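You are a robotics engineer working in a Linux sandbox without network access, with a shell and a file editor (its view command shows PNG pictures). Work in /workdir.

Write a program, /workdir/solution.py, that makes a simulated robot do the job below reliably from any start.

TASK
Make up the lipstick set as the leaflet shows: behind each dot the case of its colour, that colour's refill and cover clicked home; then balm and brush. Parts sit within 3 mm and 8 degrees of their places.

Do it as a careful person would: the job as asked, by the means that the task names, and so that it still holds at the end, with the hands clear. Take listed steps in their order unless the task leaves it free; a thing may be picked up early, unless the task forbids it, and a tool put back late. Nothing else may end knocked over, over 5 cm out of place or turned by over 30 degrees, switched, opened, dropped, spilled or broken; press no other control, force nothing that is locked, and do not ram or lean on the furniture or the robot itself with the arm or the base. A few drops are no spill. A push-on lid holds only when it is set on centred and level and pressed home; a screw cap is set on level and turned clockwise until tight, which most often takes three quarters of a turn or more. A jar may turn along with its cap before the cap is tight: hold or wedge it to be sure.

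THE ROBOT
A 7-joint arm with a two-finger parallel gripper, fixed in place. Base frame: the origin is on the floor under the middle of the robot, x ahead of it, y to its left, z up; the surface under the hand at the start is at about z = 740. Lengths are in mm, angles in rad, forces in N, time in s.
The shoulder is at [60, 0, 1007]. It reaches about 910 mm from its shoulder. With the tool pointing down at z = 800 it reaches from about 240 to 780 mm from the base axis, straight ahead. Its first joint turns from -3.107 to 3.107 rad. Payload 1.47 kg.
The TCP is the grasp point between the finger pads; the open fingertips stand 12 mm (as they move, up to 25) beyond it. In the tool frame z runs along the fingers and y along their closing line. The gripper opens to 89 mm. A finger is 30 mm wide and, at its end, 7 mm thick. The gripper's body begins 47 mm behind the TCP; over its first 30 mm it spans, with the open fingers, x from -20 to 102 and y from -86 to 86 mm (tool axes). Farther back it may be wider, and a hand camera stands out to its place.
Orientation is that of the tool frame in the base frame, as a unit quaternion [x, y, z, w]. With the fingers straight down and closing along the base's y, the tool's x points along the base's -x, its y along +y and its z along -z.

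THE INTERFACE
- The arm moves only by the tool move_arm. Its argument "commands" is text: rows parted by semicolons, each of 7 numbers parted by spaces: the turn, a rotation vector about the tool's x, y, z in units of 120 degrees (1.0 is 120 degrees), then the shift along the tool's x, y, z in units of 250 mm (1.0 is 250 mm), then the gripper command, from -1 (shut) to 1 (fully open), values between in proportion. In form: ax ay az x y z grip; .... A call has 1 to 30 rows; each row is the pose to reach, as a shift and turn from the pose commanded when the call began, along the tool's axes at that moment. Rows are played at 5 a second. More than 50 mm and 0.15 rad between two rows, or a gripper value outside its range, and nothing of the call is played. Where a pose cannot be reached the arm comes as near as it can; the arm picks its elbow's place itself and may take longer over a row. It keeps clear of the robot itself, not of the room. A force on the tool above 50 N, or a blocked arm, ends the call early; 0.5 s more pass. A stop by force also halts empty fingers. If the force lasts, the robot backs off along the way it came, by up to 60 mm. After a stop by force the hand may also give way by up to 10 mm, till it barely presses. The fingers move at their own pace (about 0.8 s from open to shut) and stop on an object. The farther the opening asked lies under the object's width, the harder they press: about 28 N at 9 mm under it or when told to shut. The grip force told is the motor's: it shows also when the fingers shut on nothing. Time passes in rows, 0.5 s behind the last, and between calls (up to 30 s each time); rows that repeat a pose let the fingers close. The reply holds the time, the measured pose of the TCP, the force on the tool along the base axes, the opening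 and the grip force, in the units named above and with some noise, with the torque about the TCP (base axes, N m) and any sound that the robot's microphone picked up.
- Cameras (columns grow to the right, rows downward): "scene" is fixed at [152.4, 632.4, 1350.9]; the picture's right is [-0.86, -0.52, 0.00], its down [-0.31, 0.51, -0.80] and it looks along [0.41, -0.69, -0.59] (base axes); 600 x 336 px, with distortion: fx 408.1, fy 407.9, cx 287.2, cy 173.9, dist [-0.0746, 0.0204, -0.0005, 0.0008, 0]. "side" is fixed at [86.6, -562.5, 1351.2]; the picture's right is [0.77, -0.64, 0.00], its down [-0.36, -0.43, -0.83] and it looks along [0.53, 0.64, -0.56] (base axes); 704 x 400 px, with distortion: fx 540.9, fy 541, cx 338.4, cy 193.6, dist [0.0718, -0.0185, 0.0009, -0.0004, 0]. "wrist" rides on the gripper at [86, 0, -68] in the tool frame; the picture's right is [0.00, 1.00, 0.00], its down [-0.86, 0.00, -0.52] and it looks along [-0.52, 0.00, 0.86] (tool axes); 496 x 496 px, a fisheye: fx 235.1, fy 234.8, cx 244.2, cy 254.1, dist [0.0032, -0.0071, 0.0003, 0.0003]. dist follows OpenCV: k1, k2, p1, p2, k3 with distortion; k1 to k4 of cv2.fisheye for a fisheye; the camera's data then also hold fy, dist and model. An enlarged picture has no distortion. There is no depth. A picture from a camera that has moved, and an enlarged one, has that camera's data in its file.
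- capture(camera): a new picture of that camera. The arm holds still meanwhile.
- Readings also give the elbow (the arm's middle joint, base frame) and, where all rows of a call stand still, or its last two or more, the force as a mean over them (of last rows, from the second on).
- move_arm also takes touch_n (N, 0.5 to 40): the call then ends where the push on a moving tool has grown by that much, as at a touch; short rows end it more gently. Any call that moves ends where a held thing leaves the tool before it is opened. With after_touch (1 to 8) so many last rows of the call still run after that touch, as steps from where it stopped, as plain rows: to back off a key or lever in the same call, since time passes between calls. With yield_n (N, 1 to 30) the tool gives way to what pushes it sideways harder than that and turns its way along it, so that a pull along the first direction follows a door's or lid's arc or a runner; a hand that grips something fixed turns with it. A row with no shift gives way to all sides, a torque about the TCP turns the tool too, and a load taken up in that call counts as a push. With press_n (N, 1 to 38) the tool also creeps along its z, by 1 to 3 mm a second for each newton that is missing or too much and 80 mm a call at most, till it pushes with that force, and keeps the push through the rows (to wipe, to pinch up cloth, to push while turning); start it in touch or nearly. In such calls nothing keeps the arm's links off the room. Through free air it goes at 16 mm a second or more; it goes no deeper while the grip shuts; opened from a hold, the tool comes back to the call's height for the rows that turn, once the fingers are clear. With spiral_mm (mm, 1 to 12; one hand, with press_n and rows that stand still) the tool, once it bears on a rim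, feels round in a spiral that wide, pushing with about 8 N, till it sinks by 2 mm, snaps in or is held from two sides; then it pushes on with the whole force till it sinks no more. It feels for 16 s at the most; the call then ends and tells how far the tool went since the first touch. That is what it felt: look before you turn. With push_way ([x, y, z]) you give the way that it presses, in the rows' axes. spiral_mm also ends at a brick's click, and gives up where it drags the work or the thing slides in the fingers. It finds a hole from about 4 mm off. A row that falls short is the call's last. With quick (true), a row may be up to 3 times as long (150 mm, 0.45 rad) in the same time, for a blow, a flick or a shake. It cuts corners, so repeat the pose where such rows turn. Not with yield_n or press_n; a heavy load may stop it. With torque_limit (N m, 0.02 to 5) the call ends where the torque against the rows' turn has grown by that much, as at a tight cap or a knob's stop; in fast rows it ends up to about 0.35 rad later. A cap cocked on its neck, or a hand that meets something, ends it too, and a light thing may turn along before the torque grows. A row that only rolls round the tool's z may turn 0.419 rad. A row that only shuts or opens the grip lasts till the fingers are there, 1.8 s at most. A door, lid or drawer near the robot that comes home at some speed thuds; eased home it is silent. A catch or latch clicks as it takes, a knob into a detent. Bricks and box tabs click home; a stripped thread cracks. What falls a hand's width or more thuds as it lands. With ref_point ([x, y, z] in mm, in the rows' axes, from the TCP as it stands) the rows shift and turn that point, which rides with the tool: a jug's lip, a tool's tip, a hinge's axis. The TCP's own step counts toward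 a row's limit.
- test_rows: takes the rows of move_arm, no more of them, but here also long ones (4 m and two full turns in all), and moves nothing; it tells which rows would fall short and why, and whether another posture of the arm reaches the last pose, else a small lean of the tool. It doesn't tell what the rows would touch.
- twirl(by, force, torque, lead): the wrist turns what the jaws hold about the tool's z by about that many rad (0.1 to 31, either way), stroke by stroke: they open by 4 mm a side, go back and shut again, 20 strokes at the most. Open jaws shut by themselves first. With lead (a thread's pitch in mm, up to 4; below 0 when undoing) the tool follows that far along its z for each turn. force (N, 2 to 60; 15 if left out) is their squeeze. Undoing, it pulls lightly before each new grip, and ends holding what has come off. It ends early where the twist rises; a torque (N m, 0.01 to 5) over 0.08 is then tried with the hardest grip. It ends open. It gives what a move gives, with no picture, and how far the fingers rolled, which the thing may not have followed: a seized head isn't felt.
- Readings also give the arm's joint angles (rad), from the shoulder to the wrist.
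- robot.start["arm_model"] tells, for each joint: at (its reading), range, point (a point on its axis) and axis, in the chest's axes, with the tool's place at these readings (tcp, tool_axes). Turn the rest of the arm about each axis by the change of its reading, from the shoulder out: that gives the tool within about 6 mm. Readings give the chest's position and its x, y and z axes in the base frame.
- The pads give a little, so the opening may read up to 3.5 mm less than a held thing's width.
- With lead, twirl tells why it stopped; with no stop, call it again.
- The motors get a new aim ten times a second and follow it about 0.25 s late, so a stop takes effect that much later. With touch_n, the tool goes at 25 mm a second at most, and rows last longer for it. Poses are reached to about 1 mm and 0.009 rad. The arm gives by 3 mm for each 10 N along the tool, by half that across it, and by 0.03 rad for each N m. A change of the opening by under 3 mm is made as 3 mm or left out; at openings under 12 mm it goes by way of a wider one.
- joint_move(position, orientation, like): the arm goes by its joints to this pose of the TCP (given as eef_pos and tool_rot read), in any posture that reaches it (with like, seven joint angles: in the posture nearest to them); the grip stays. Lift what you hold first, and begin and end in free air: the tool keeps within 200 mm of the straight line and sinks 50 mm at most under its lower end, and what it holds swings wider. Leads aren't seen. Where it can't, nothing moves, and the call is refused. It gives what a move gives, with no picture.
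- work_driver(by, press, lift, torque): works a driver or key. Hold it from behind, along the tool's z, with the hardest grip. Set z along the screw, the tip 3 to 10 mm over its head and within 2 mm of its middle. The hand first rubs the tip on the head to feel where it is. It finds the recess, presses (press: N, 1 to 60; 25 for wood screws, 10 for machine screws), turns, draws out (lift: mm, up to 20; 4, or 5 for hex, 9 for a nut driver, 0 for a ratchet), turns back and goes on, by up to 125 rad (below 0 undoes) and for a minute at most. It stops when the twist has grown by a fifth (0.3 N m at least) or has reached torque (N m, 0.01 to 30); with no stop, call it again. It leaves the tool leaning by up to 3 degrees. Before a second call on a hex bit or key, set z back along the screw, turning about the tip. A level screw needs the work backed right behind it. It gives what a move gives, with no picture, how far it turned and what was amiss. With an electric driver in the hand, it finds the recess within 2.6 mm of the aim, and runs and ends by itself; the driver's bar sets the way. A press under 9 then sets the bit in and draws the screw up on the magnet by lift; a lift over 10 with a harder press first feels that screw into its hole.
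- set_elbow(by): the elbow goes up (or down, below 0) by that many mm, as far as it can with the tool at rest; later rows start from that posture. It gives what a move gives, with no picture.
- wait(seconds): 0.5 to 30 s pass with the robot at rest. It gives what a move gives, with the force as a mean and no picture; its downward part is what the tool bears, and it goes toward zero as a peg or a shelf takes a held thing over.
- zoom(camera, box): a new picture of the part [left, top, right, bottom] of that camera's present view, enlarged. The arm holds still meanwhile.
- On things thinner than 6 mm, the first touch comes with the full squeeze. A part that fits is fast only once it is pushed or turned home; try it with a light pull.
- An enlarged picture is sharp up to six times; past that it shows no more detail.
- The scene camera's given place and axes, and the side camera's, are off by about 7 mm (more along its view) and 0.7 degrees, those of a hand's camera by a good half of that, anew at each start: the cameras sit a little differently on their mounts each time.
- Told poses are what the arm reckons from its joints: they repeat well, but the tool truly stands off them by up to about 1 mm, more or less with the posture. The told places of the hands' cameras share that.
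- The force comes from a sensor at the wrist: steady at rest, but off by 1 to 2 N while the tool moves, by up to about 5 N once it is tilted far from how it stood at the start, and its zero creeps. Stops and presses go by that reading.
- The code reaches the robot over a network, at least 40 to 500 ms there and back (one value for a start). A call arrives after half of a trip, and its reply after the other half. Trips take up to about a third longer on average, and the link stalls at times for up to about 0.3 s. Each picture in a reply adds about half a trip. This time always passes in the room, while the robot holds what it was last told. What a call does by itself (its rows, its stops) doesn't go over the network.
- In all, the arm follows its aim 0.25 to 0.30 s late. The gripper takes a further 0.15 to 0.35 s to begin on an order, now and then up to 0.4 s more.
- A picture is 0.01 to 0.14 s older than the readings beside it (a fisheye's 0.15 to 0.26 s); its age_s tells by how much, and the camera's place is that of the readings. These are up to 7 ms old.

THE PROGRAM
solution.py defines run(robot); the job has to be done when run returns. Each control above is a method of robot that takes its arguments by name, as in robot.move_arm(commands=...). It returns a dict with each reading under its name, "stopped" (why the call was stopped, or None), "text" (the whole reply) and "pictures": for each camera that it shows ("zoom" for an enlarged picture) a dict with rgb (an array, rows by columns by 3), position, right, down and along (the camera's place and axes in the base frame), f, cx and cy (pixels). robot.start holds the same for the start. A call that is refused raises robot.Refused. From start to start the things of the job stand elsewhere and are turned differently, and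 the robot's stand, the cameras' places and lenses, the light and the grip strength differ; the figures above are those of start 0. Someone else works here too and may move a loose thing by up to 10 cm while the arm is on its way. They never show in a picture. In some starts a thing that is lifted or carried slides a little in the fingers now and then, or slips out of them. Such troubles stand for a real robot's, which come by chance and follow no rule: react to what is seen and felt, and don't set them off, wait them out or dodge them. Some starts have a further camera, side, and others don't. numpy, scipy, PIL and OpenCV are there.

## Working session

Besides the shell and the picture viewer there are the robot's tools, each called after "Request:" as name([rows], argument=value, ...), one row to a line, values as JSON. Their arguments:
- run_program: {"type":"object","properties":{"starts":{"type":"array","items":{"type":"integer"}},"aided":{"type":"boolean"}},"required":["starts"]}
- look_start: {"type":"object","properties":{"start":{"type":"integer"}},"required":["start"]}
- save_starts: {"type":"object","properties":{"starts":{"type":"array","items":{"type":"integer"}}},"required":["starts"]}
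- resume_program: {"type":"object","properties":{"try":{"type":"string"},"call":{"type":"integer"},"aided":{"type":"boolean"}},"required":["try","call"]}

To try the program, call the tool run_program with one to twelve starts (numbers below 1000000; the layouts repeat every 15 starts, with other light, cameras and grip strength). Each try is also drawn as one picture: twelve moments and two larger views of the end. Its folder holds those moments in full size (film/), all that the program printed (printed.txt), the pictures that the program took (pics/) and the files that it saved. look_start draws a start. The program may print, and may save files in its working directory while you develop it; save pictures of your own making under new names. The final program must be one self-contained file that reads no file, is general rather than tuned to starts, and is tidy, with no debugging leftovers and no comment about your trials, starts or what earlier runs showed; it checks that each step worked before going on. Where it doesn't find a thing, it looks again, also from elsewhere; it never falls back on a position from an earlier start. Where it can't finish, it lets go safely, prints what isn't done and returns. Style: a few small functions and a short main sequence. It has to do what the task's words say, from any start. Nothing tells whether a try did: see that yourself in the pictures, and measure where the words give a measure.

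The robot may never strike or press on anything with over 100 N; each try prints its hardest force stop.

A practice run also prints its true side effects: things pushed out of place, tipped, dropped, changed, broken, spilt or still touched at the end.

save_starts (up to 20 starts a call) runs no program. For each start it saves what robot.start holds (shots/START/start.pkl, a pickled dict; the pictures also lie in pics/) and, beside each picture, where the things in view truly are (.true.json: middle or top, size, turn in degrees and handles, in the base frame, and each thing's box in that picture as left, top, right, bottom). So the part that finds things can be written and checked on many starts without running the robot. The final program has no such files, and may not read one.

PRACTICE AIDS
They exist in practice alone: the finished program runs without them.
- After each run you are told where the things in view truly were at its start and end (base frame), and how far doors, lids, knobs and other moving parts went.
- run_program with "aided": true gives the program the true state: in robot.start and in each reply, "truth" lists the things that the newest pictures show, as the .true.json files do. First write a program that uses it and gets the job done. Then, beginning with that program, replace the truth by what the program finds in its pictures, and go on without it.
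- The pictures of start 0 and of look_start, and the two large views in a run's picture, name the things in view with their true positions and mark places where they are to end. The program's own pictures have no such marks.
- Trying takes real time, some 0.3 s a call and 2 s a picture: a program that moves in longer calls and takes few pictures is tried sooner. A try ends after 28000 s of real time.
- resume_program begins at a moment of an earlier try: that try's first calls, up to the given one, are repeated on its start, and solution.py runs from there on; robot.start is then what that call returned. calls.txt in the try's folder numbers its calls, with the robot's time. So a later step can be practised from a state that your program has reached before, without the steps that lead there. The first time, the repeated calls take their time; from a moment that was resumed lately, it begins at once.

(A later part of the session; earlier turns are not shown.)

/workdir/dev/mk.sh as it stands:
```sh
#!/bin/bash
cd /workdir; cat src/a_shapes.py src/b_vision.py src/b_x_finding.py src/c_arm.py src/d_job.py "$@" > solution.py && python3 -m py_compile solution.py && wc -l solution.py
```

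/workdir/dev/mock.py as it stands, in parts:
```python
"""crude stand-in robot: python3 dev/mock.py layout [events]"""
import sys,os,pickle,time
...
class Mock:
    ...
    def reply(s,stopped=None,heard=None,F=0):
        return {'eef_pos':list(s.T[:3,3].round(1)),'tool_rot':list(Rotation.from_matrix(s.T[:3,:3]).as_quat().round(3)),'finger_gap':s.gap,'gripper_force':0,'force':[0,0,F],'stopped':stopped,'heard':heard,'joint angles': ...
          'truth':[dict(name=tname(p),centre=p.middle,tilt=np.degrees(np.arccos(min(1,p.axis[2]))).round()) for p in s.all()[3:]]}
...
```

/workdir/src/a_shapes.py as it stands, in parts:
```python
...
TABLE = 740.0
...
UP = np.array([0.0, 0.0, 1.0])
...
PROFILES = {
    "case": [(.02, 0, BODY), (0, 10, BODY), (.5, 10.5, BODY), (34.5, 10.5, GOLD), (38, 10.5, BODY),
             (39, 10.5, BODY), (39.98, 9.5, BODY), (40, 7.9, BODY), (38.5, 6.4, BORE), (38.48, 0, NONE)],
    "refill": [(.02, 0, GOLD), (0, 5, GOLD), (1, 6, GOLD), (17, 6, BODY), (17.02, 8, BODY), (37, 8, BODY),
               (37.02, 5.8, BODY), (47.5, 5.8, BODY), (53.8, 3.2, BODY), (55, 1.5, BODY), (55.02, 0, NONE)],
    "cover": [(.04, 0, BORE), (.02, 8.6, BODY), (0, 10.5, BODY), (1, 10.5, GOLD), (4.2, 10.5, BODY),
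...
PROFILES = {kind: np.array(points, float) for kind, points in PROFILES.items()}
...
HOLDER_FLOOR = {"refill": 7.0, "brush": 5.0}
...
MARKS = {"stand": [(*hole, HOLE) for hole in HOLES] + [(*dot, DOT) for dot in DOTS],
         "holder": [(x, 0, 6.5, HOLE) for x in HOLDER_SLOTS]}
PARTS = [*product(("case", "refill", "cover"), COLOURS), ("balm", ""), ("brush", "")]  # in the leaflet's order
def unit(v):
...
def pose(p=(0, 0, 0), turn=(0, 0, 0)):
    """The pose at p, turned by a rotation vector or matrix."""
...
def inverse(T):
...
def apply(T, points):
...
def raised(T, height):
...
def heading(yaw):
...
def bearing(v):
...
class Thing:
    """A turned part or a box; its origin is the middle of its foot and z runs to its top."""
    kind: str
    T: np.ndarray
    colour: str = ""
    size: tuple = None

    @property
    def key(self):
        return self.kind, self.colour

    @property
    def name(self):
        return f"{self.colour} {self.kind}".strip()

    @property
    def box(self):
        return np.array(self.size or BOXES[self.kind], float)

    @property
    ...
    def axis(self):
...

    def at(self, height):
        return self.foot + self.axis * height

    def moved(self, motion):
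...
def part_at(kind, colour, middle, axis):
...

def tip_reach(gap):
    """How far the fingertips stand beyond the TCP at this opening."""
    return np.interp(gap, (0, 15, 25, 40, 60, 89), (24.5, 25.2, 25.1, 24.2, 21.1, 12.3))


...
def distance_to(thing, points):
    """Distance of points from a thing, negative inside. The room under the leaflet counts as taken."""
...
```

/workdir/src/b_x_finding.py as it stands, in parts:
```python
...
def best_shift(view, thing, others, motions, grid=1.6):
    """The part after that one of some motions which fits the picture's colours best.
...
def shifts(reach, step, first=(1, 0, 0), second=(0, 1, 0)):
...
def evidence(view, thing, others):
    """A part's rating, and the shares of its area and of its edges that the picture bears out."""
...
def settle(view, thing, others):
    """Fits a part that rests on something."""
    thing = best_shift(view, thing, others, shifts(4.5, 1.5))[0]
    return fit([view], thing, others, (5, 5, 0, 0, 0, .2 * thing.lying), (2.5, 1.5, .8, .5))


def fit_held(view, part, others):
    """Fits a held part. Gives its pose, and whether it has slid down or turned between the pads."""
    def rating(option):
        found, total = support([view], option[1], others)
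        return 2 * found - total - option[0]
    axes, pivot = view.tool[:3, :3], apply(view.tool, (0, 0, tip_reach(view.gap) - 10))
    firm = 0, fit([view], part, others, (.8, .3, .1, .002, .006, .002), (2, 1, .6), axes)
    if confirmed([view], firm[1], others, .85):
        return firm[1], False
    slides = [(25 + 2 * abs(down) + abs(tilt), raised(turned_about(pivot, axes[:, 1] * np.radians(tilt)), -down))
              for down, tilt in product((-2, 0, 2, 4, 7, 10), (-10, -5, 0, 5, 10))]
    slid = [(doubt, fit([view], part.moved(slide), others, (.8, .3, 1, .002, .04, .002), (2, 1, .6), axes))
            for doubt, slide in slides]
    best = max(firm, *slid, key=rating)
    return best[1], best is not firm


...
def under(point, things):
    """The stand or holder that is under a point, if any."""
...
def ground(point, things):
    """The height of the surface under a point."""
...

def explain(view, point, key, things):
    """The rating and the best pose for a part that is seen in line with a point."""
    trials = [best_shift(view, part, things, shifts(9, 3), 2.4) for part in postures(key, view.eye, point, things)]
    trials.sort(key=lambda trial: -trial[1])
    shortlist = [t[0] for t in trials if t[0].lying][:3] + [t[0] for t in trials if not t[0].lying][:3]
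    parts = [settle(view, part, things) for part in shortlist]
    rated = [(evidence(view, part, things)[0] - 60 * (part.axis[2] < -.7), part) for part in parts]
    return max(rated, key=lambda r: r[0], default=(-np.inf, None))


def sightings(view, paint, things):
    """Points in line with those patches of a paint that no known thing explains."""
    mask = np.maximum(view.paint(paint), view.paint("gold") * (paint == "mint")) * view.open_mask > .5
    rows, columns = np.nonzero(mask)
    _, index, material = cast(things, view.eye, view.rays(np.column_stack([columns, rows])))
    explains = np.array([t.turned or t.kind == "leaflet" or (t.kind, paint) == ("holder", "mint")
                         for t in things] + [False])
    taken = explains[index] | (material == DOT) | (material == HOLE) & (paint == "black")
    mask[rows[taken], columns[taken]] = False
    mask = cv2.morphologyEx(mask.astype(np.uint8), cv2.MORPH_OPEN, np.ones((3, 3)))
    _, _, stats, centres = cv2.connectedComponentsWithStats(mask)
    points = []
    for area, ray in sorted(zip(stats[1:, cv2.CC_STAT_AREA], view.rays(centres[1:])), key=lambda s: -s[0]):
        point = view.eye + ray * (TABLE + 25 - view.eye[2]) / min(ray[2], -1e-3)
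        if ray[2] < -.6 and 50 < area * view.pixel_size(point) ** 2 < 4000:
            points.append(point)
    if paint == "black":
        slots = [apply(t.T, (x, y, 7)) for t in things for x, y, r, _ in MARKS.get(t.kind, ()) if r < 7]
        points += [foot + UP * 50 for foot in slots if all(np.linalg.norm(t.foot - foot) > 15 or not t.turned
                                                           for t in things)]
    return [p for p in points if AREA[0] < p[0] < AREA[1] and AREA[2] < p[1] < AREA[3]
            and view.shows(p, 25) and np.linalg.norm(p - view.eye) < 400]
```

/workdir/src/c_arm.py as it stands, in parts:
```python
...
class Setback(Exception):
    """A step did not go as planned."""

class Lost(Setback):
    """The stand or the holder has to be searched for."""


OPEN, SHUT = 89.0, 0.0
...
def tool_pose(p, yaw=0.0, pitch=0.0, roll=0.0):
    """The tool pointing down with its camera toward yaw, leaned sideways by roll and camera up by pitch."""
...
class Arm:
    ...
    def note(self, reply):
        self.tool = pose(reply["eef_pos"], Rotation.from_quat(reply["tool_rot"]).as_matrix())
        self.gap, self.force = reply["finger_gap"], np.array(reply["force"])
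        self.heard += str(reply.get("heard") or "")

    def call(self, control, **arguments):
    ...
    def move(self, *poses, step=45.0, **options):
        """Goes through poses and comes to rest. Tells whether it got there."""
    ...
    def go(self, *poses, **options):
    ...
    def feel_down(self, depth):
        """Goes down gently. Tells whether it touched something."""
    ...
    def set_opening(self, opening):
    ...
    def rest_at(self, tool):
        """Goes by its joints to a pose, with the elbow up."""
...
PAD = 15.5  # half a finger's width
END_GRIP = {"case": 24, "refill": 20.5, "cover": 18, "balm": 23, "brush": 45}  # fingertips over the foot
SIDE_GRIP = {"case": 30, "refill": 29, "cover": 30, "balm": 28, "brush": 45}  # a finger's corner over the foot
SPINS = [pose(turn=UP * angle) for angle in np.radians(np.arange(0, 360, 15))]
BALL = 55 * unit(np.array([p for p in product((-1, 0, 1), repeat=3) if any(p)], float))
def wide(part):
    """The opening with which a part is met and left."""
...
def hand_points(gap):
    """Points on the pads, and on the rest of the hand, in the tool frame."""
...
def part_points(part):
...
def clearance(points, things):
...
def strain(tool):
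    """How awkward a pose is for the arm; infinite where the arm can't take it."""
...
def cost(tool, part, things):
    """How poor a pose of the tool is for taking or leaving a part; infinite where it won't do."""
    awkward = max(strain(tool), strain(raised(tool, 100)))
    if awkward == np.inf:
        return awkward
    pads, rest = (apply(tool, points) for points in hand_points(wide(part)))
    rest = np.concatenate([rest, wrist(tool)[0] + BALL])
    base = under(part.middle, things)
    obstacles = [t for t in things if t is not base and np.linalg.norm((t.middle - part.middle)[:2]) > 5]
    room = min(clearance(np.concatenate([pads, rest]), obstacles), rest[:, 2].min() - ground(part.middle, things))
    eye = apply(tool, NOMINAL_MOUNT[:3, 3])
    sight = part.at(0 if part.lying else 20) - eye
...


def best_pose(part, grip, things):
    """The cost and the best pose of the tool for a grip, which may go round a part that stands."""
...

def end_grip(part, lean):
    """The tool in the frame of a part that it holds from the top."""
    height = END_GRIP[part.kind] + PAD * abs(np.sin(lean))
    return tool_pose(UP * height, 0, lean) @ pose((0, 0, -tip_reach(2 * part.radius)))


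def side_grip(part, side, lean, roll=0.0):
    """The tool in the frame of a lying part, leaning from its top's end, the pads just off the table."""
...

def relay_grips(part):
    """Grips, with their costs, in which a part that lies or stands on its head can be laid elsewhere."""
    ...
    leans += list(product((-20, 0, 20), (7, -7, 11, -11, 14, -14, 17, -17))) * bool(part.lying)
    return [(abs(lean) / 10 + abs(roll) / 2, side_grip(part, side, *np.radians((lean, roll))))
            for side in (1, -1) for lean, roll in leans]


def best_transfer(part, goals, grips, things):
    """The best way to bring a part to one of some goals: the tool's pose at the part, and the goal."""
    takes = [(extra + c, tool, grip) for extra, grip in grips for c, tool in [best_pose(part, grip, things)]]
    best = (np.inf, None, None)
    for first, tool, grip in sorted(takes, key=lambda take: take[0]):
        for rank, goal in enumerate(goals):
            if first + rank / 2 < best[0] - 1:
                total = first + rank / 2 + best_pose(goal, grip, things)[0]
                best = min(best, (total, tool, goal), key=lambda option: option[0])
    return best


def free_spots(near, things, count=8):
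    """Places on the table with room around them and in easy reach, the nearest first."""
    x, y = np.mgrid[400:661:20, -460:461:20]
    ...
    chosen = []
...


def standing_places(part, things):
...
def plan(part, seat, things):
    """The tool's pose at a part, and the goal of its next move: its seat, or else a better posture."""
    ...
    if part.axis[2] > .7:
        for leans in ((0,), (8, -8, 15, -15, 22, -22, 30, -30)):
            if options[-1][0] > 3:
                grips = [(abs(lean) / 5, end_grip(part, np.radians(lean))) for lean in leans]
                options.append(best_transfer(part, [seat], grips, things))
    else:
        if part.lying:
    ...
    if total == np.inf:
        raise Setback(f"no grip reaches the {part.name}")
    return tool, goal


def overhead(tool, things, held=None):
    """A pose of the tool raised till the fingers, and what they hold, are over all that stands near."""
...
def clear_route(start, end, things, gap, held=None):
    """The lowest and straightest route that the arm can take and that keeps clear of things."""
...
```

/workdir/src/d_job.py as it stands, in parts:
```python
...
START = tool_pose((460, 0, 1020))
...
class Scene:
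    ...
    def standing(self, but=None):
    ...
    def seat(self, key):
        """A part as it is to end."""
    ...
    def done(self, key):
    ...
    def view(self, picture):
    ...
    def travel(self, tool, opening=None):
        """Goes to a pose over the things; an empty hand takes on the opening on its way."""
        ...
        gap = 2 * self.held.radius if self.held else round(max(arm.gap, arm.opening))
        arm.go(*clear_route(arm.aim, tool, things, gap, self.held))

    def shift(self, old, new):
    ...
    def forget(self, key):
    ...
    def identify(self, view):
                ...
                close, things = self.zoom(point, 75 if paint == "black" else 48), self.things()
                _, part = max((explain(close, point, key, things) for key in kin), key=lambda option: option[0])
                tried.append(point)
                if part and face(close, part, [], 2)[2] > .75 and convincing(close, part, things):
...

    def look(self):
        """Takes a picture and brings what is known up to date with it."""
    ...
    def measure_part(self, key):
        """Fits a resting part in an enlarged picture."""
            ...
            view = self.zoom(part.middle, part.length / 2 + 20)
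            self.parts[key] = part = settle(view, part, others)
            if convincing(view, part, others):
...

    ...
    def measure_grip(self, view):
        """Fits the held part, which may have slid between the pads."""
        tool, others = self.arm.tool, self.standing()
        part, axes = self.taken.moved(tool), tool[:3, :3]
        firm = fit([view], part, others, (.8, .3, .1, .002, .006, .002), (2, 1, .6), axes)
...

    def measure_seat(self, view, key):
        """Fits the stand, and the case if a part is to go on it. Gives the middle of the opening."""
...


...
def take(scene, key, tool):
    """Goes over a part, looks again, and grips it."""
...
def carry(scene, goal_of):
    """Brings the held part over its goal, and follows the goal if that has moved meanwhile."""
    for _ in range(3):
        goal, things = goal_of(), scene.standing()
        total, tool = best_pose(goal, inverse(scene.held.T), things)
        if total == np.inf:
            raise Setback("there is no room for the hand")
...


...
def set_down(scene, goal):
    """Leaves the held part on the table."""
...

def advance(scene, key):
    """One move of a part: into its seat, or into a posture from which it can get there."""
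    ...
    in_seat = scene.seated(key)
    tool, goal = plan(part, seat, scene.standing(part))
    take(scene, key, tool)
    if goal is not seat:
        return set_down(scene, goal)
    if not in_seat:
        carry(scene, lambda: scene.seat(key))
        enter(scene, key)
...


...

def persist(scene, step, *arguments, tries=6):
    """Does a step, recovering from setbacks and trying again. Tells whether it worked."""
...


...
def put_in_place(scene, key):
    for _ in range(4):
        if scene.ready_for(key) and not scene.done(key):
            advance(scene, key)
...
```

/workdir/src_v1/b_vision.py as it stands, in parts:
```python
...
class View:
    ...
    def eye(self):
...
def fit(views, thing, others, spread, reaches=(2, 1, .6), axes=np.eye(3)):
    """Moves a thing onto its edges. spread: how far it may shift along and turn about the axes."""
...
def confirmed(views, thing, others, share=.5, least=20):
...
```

```bash
cd /workdir; python3 - <<'E'
def rep(a,b):
    global s
    assert a in s,a
    s=s.replace(a,b)
p='src/a_shapes.py'; s=open(p).read()
rep('''    def at(self, height):''','''    @property
    def leaning(self):
        return .03 < abs(self.axis[2]) < .998

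    def at(self, height):''')
rep('''def tip_reach(gap):''','''def reversed_part(part):
    return part_at(*part.key, part.middle, -part.axis)


def tip_reach(gap):''')
open(p,'w').write(s)

p='src/b_x_finding.py'; s=open(p).read()
rep('''    return fit([view], thing, others, (5, 5, 0, 0, 0, .2 * thing.lying), (2.5, 1.5, .8, .5))
''','''    if not thing.leaning:
        return fit([view], thing, others, (5, 5, 0, 0, 0, .2 * thing.lying), (2.5, 1.5, .8, .5))
    thing = fit([view], thing, others, (6, 6, 6, .2, .2, .2), (4, 3, 2.5, 1.5, 1, .8, .5))
    return part_at(*thing.key, thing.middle, thing.axis)


def best_fit(view, guesses, others):
    """The rating and the pose of the best of some guesses, each tried either way round."""
    guesses = guesses + [reversed_part(part) for part in guesses if part.lying or part.kind not in HOLDER_FLOOR]
    parts = [settle(view, part, others) for part in guesses]
    rated = [(evidence(view, part, others)[0] - 60 * (part.axis[2] < -.7) - 60 * part.leaning, part)
             for part in parts]
    return max(rated, key=lambda option: option[0], default=(-np.inf, None))
''')
rep('''    best = max(firm, *slid, key=rating)
    return best[1], best is not firm
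''','''    best = max(firm, *slid, key=rating)[1]
    has_slid = np.linalg.norm(best.foot - firm[1].foot) > 2.2 or best.axis @ firm[1].axis < np.cos(.06)
    return best if has_slid else firm[1], has_slid
''')
a=s.index('def explain('); b=s.index('def sightings(')
s=s[:a]+'''def leanings(key, eye, point, things):
    """The ways in which a part that is seen in line with a point may lean, or be caught in a hole."""
    ray, rises = unit(point - eye), np.radians((-70, -45, -18, 18, 45, 70))
    for height, rise, yaw in product((20, 32, 44), rises, np.radians(np.arange(0, 360, 30))):
        middle = eye + ray * (TABLE + height - eye[2]) / ray[2]
        yield part_at(*key, middle, np.cos(rise) * heading(yaw) + np.sin(rise) * UP)


def explain(view, point, keys, things, ways):
    """The rating and the pose of the part that best explains what is seen in line with a point."""
    guesses = []
    for key in keys:
        trials = [best_shift(view, part, things, shifts(9, 3), 2.4) for part in ways(key, view.eye, point, things)]
        parts = [part for part, _, _ in sorted(trials, key=lambda trial: -trial[1])]
        guesses += [part for part in parts if part.lying][:3] + [part for part in parts if not part.lying][:3]
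    return best_fit(view, guesses, things)


'''+s[b:]
open(p,'w').write(s)

p='src/c_arm.py'; s=open(p).read()
rep('''        self.gap, self.force = reply["finger_gap"], np.array(reply["force"])
''','''        self.gap, self.force = reply["finger_gap"], np.array(reply["force"])
        self.twisted = max(abs(reply["joint angles"][joint]) for joint in (0, 2)) > 1.9
''')
rep('''class Lost(Setback):''','''class Blocked(Setback):
    """No grip reaches a part."""


class Lost(Setback):''')
rep('''    base = under(part.middle, things)
    obstacles = [t for t in things if t is not base and np.linalg.norm((t.middle - part.middle)[:2]) > 5]
    room = min(clearance(np.concatenate([pads, rest]), obstacles), rest[:, 2].min() - ground(part.middle, things))
''','''    base = [t for t in things if t.kind in MARKS and t.top < part.middle[2] + 5 and under(part.middle, [t])]
    obstacles = [t for t in things if t not in base and np.linalg.norm((t.middle - part.middle)[:2]) > 5]
    if min(clearance(pads, base), pads[:, 2].min() - TABLE) < .5:
        return np.inf
    room = min(clearance(pads, obstacles), clearance(rest, obstacles + base), rest[:, 2].min() - TABLE)
''')
rep('''def end_grip(part, lean):
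    """The tool in the frame of a part that it holds from the top."""
    height = END_GRIP[part.kind] + PAD * abs(np.sin(lean))
''','''def end_grip(part, lean, higher=0):
    """The tool in the frame of a part that it holds from the top."""
    height = END_GRIP[part.kind] + higher + PAD * abs(np.sin(lean))
''')
rep('''def relay_grips(part):''','''def end_grips(part):
    """Grips, with their costs, in which a part that stands can be put into its seat."""
    return [(abs(lean) / 5 + higher, end_grip(part, np.radians(lean), higher))
            for higher in (0, 5) for lean in (0, 8, -8, 15, -15, 22, -22, 30, -30)]


def relay_grips(part):''')
rep('''    return [(abs(lean) / 10 + abs(roll) / 2, side_grip(part, side, *np.radians((lean, roll))))
            for side in (1, -1) for lean, roll in leans]
''','''    grips = [(abs(lean) / 10 + abs(roll) / 2, side_grip(part, side, *np.radians((lean, roll))))
             for side in (1, -1) for lean, roll in leans]
    shifted = [(abs(along) / 3, raised(side_grip(part, side, 0, np.radians(roll)), along))
               for side in (1, -1) for along in (10, -10, 19, -19) for roll in (0, 12, -12)]
    shallow = [(extra + 6, pose((0, -3, 0)) @ grip) for extra, grip in grips + shifted]
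    return grips + (shifted + shallow * bool(part.leaning)) * bool(part.lying)
''')
a=s.index('def best_transfer('); b=s.index('def free_spots(')
s=s[:a]+'''def best_transfer(part, goals, grips, things):
    """The best way to bring a part to one of some goals: its cost, the tool's pose at the part, the goal."""
    best = (np.inf, None, None)
    for extra, grip in sorted(grips, key=lambda option: option[0]):
        first, tool = best_pose(part, grip, things) if extra < best[0] - 1 else (np.inf, None)
        for rank, goal in enumerate(goals):
            if extra + first + rank / 2 < best[0] - 1:
                total = extra + first + rank / 2 + best_pose(goal, grip, things)[0]
                best = min(best, (total, tool, goal), key=lambda option: option[0])
    return best


'''+s[b:]
rep('''        for leans in ((0,), (8, -8, 15, -15, 22, -22, 30, -30)):
            if options[-1][0] > 3:
                grips = [(abs(lean) / 5, end_grip(part, np.radians(lean))) for lean in leans]
                options.append(best_transfer(part, [seat], grips, things))
''','''        goals = standing_places(part, things) if part.leaning else [seat]
        options.append(best_transfer(part, goals, end_grips(part), things))
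''')
rep('''raise Setback(f"no grip reaches the {part.name}")
    return tool, goal
''','''raise Blocked(f"no grip reaches the {part.name}")
    return tool, goal


def rolling_stroke(part, things):
    """A pose of the shut fingers on a lying part, and their shift, that roll it away from what is near."""
    points, strokes = np.concatenate(hand_points(SHUT)), []
    for way in np.array([[1], [-1]]) * unit(np.cross(part.axis, UP)):
        rooms = [clearance(part_points(part) + way * step + UP * 3, things) for step in (4, 12, 24, 36)]
        for ahead, turn, lean in product((-8, -4, 0, 4, 7, 10), (0, np.pi), (0, .25, -.25, .5, -.5)):
            top = part.at(GRIP_MIDDLE[part.kind]) + UP * (part.radius + 7 * abs(np.sin(lean))) + way * ahead
            tool = tool_pose(top, bearing(way) + turn, 0, lean) @ pose((0, 0, -tip_reach(SHUT)))
            shift = way * 2 * (PAD - ahead)
            room = min(clearance(apply(tool, points) + shift * share, things) for share in (0, .5, 1))
            if room > 1.5 and min(rooms[:2]) > 1:
                strokes.append((strain(tool) + ahead / 2 + 6 * abs(lean) - min(rooms[-1], 40) / 3, tool, shift))
    total, tool, shift = min(strokes, key=lambda stroke: stroke[0], default=(np.inf, None, None))
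    if total == np.inf:
        raise Setback(f"the {part.name} is wedged in")
    return tool, shift
''')
rep('''SPINS = [''','''GRIP_MIDDLE = {"case": 20, "refill": 27, "cover": 22, "balm": 18, "brush": 40}  # where a part is widest
SPINS = [''')
open(p,'w').write(s)

p='src/d_job.py'; s=open(p).read()
rep('''        arm.go(*clear_route(arm.aim, tool, things, gap, self.held))
''','''        if arm.twisted:
            arm.move(*clear_route(arm.aim, START, things, gap, self.held))
            arm.rest_at(START)
        arm.go(*clear_route(arm.aim, tool, things, gap, self.held))
''')
rep('''                _, part = max((explain(close, point, key, things) for key in kin), key=lambda option: option[0])
''','''                rating, part = explain(close, point, kin, things, postures)
                fallen = [key for key in kin if key in self.last_seen and key not in self.parts]
                if fallen and not (part and confirmed([close], part, things, .8)):
                    other_rating, other = explain(close, point, fallen, things, leanings)
                    part = other if other_rating > rating else part
''')
rep('''self.parts[key] = part = settle(view, part, others)''','''self.parts[key] = part = best_fit(view, [part], others)[1]''')
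a=s.index('        tool, others = self.arm.tool, self.standing()\n        part, axes'); b=s.index('    def measure_seat(')
s=s[:a]+'''        part, has_slid = fit_held(view, self.taken.moved(self.arm.tool), self.standing())
        self.held = part.moved(inverse(self.arm.tool))
        if has_slid:
            self.taken = self.held

'''+s[b:]
rep('''def advance(scene, key):''','''def roll_out(scene, key):
    """Rolls a lying part into the open under the shut fingers."""
    arm, part = scene.arm, scene.parts[key]
    tool, _ = rolling_stroke(part, scene.standing(part))
    scene.travel(overhead(tool, scene.standing()), wide(part))
    scene.look()
    part = scene.measure_part(key)
    tool, shift = rolling_stroke(part, scene.standing(part))
    scene.travel(overhead(tool, scene.standing()), SHUT)
    if arm.move(raised(tool, 6), step=5.0, touch_n=4.0) and arm.feel_down(10):
        arm.go(raised(arm.aim, -1))
        arm.move(pose(shift) @ arm.aim, step=2.0, touch_n=10.0)
    scene.forget(key)
    rise(scene)
    arm.set_opening(wide(part))
    scene.look()


def make_room(scene, key):
    """Frees a part that no grip reaches: moves a neighbour aside, or else rolls it out."""
    part = scene.parts[key]
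    gaps = {other: distance_to(other, part_points(part)).min() for other in scene.parts.values()
            if other is not part and not scene.done(other.key)}
    for other in sorted((other for other in gaps if gaps[other] < 35), key=gaps.get):
        with suppress(Blocked):
            things = scene.standing(other)
            tool, goal = plan(other, standing_places(other, things)[0], things)
            take(scene, other.key, tool)
            return set_down(scene, goal)
    if not part.lying:
        raise Setback(f"the {part.name} is wedged in")
    roll_out(scene, key)


def advance(scene, key):''')
rep('''    tool, goal = plan(part, seat, scene.standing(part))
    take(scene, key, tool)
    if goal is not seat:''','''    try:
        tool, goal = plan(part, seat, scene.standing(part))
    except Blocked:
        return make_room(scene, key)
    take(scene, key, tool)
    if goal is not seat:''')
rep('''    for _ in range(4):
        if scene.ready_for''','''    for _ in range(7):
        if scene.ready_for''')
rep('''        for _ in range(3):
            for key in left:
                persist(scene, put_in_place, key)
''','''        for _ in range(2):
            for kind in PROFILES:
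                for key in 2 * [key for key in PARTS if key[0] == kind]:
                    persist(scene, put_in_place, key)
''')
rep('def persist(scene, step, *arguments, tries=6):','def persist(scene, step, *arguments, tries=5):')
open(p,'w').write(s)

p='dev/mock.py'; s=open(p).read()
rep("'joint angles':[0]","'joint angles':[0]*7")
open(p,'w').write(s)
E
dev/mk.sh dev/log.py; (timeout 500 python3 dev/mock.py 8 2>&1 | tail -8) &  (time timeout 500 python3 dev/t4.py 0 1 2 3 4 5 6 7 8 9 10 11 12 13 14) 2>&1 | tail -22 | cut -c1-200; wait
```

```text
1732 solution.py
The set is made up.
clock 485 cpu 102 views 126
8 []
0 9 s: orange refill UP c 0.7 0.7 p -30 60 r 0 n 23 15 | purple cover UP c 0.3 0.7 p -40 50 r 0 n 25 33 | red cover UP c 1.5 1.3 p 45 -45 r 0 n 9 21
1 11 s: pink refill UP c 1.2 0.7 p -30 60 r 0 n 24 18 | purple cover c 0.0 0.1 p 8 8 r 0 n 14 11 | orange cover LAY c 0.1 0.4 p 5 5 r 0 n 7 16 | orange cover UP c 0.7 1.2 p 45 -45 r 0 n 27 28 | red co
2 9 s: purple refill c 0.7 0.0 p 8 8 r 0 n 13 11 | orange refill c 1.2 0.0 p 8 8 r 0 n 9 9 | pink refill c 1.5 0.0 p 8 8 r 0 n 15 15 | red refill c 0.0 0.0 p 8 8 r 0 n 11 12 | purple cover LAY c 0.9 0
3 10 s: orange refill LAY c 0.0 0.3 p 0 0 r 0 n 5 16 | orange refill UP c 0.1 0.7 p -40 50 r 0 n 27 29 | purple cover c 0.9 0.2 p 15 15 r 0 n 14 13 | red cover UP c 0.1 0.8 p -40 50 r 0 n 9 15
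4 7 s: 
5 10 s: orange cover UP c 1.9 0.7 p -30 60 r 0 n 14 25 | brush c 2.0 0.1 p 0 0 r 0 n 11 11
6 9 s: purple refill c 0.2 0.0 p 8 8 r 0 n 12 9 | pink refill LAY c 4.6 0.6 p 35 35 r 0 n 14 12 | pink refill UP c 0.8 0.6 p -40 50 r 0 n 13 15 | brush c 0.9 0.7 p 15 15 r 0 n 11 15
7 9 s: orange cover LAY c 0.0 0.3 p 0 0 r 0 n 14 14 | orange cover UP c 0.1 0.8 p -40 50 r 0 n 8 15 | pink cover c 1.0 0.1 p 8 8 r 0 n 17 16
8 11 s: orange refill UP c 1.1 0.7 p -30 60 r 0 n 13 28 | pink refill c 2.2 0.0 p 0 0 r 0 n 12 10 | orange cover LAY c 0.0 0.4 p 5 5 r 0 n 8 14 | orange cover UP c 0.1 0.7 p -40 50 r 0 n 27 15 | balm 
9 7 s: orange refill UP c 0.9 0.8 p -30 60 r 0 n 7 17 | purple cover UP c 0.3 0.7 p -40 50 r 0 n 25 34 | pink cover c 0.5 0.0 p 8 8 r 0 n 11 10 | brush c 0.1 0.3 p 8 8 r 0 n 11 12
10 6 s: purple cover UP c 1.3 1.2 p 45 -45 r 0 n 14 22 | orange cover c 3.2 0.0 p 0 0 r 0 n 19 21 | red cover UP c 0.3 0.7 p -40 50 r 0 n 27 33
11 6 s: orange cover UP c 0.2 0.7 p -40 50 r 0 n 13 15 | balm c 0.5 0.5 p 15 15 r 0 n 15 15
12 5 s: pink cover UP c 0.6 1.3 p 45 -45 r 0 n 13 17
13 7 s: pink refill LAY c 5.0 0.6 p 0 0 r -14 n 16 7 | pink refill UP c 0.7 0.1 p 50 -40 r 0 n 28 15 | purple cover UP c 1.1 1.2 p 45 -45 r 0 n 12 22 | brush c 0.0 0.3 p 15 15 r 0 n 14 15
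14 7 s: purple refill c 0.7 0.0 p 8 8 r 0 n 17 14 | orange refill LAY c 0.0 0.3 p 0 0 r 0 n 10 14 | orange refill UP c 0.1 0.7 p -40 50 r 0 n 27 15 | pink refill c 0.0 0.3 p 15 15 r 0 n 16 17 | red co

real	2m0.761s
user	1m46.257s
sys	0m0.124s
```

```bash
cd /workdir && ls && wc -l src/*.py && cat dev/mk.sh && cat dev/log.py
```

```text
__pycache__
dev
pics
runs
shots
solution.py
src
src_v1
start0
v
  253 src/a_shapes.py
  247 src/b_vision.py
  266 src/b_x_finding.py
  389 src/c_arm.py
  512 src/d_job.py
 1667 total
#!/bin/bash
cd /workdir; cat src/a_shapes.py src/b_vision.py src/b_x_finding.py src/c_arm.py src/d_job.py "$@" > solution.py && python3 -m py_compile solution.py && wc -l solution.py


# ======== development logging ========
import pickle as _pk, time as _time, traceback as _tb
np.set_printoptions(precision=2, suppress=True, linewidth=200)
_out = open("out.txt", "w", buffering=1)
_S = {"truth": {}, "clock": 0, "n": 0, "views": [], "calls": 0, "scene": None}
_print = print
def log(*a): _print("%6.1f c%d" % (_S["clock"], _S["calls"]), *a, file=_out)
def print(*a): _print(*a); log("PRINT", *a)
def _tn(k): return {'balm':'lip balm pot','brush':'lip brush'}.get(k[0], f'{k[1]} lipstick {k[0]}')
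def _err(p):
    t = _S["truth"].get(_tn(p.key))
    return "" if not t else "err %s tilt %s" % (p.middle - t["centre"], t["tilt"])
class _Robot:
    def __init__(s, r): s.r, s.start, s.Refused = r, r.start, r.Refused
    def __getattr__(s, name):
        def call(**kw):
            r = getattr(s.r, name)(**kw); _S["calls"] += 1; _S["clock"] = r.get("clock", _S["clock"])
            if _S["clock"] > 1300: raise RuntimeError("watchdog")
            t = r.get("truth")
            if t:
                for x in (t if isinstance(t, list) else t["things"]): _S["truth"][x["name"]] = x
            if name in ("move_arm", "joint_move"):
                o = {k: v for k, v in kw.items() if k in ("touch_n", "press_n", "spiral_mm")}
                T = pose(r["eef_pos"], Rotation.from_quat(r["tool_rot"]).as_matrix())
                log("   mv", kw.get("commands", "").count(";") + 1, o, np.array(r["eef_pos"]), np.degrees(tool_angles(T)).round(1), "F", np.array(r["force"]), "g", r["finger_gap"], r["gripper_force"],
                    "q", np.round(r["joint angles"], 1), np.round(wrist(T)[2:], 1), (r["stopped"] or "")[:150], r.get("heard") or "")
            return r
        return call
def _wrap(owner, name, after=None):
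    f = owner[name] if isinstance(owner, dict) else getattr(owner, name)
    def g(*a, **k):
        r = f(*a, **k)
        if after: after(r, *a)
        return r
    owner.__setitem__(name, g) if isinstance(owner, dict) else setattr(owner, name, g)
def _keep(v, sc, *a):
    pic = dict(v.picture); pic["rgb"] = cv2.imencode(".png", pic["rgb"])[1]
    _S["views"].append(dict(pic=pic, tool=v.tool, gap=v.gap, mount=sc.camera.mount, grey=sc.camera.grey, args=a, calls=_S["calls"],
        things=[(t.kind, t.T, t.colour) for t in sc.standing()], held=sc.held and (sc.held.kind, sc.held.T, sc.held.colour), truth=dict(_S["truth"])))
    _S["scene"] = sc; log("view", len(_S["views"]) - 1, "zoom" if a else "fisheye", *a[:1])
_G = globals()
_wrap(Scene, "capture", _keep); _wrap(Scene, "zoom", _keep)
_wrap(Scene, "forget", lambda r, sc, k: log("forget", k))
_wrap(Scene, "locate", lambda r, sc, v, k: log("locate", k, r, sc.fixtures.get(k) and sc.fixtures[k].foot))
_wrap(Scene, "survey", lambda r, sc: log("survey", {k: (t.foot, np.degrees(bearing(t.T[:, 0])).round(1)) for k, t in sc.fixtures.items()}, sc.colours, (inverse(NOMINAL_MOUNT) @ sc.camera.mount)[:3, 3]))
_wrap(Scene, "measure_seat", lambda r, sc, v, k: log("mouth", r, "stand", sc.stand.foot, "foot", sc.carried.foot))
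_wrap(_G, "convincing", lambda r, v, t, o: log("  seen", t.name, t.middle, t.axis, r, np.array(evidence(v, t, o)), _err(t)))
_wrap(_G, "plan", lambda r, p, s, t: log("== PLAN", p.name, p.middle, np.degrees(tool_angles(r[0])).round(), "-> seat" if r[1] is s else ("->", r[1].middle, r[1].axis), "cost %.1f" % cost(r[0], p, t)))
_mg = Scene.measure_grip
def _measure_grip(sc, v):
    a = sc.held; _mg(sc, v); b = sc.held
    log("grip", b.name, "foot", a.foot, "->", b.foot, "turn", np.degrees(np.cross(a.axis, b.axis)).round(1), np.array(evidence(v, sc.carried, sc.standing())), _err(sc.carried))
Scene.measure_grip = _measure_grip
def _init(self, *a):
    Exception.__init__(self, *a); _print("c%d %s" % (_S["calls"], a[0][:60])); log("SETBACK", *a)
Setback.__init__ = _init
_wrap(Arm, "press", lambda r, a, l: log("pressed", round(r, 1), a.heard))
_run = run
def run(robot):
    t0 = _time.process_time()
    try: _run(_Robot(robot))
    except Exception: _print(_tb.format_exc()[-900:]); log(_tb.format_exc())
    _pk.dump(_S["views"], open("views.pkl", "wb")); _print("clock %.0f cpu %.0f views %d" % (_S["clock"], _time.process_time() - t0, len(_S["views"])))
```

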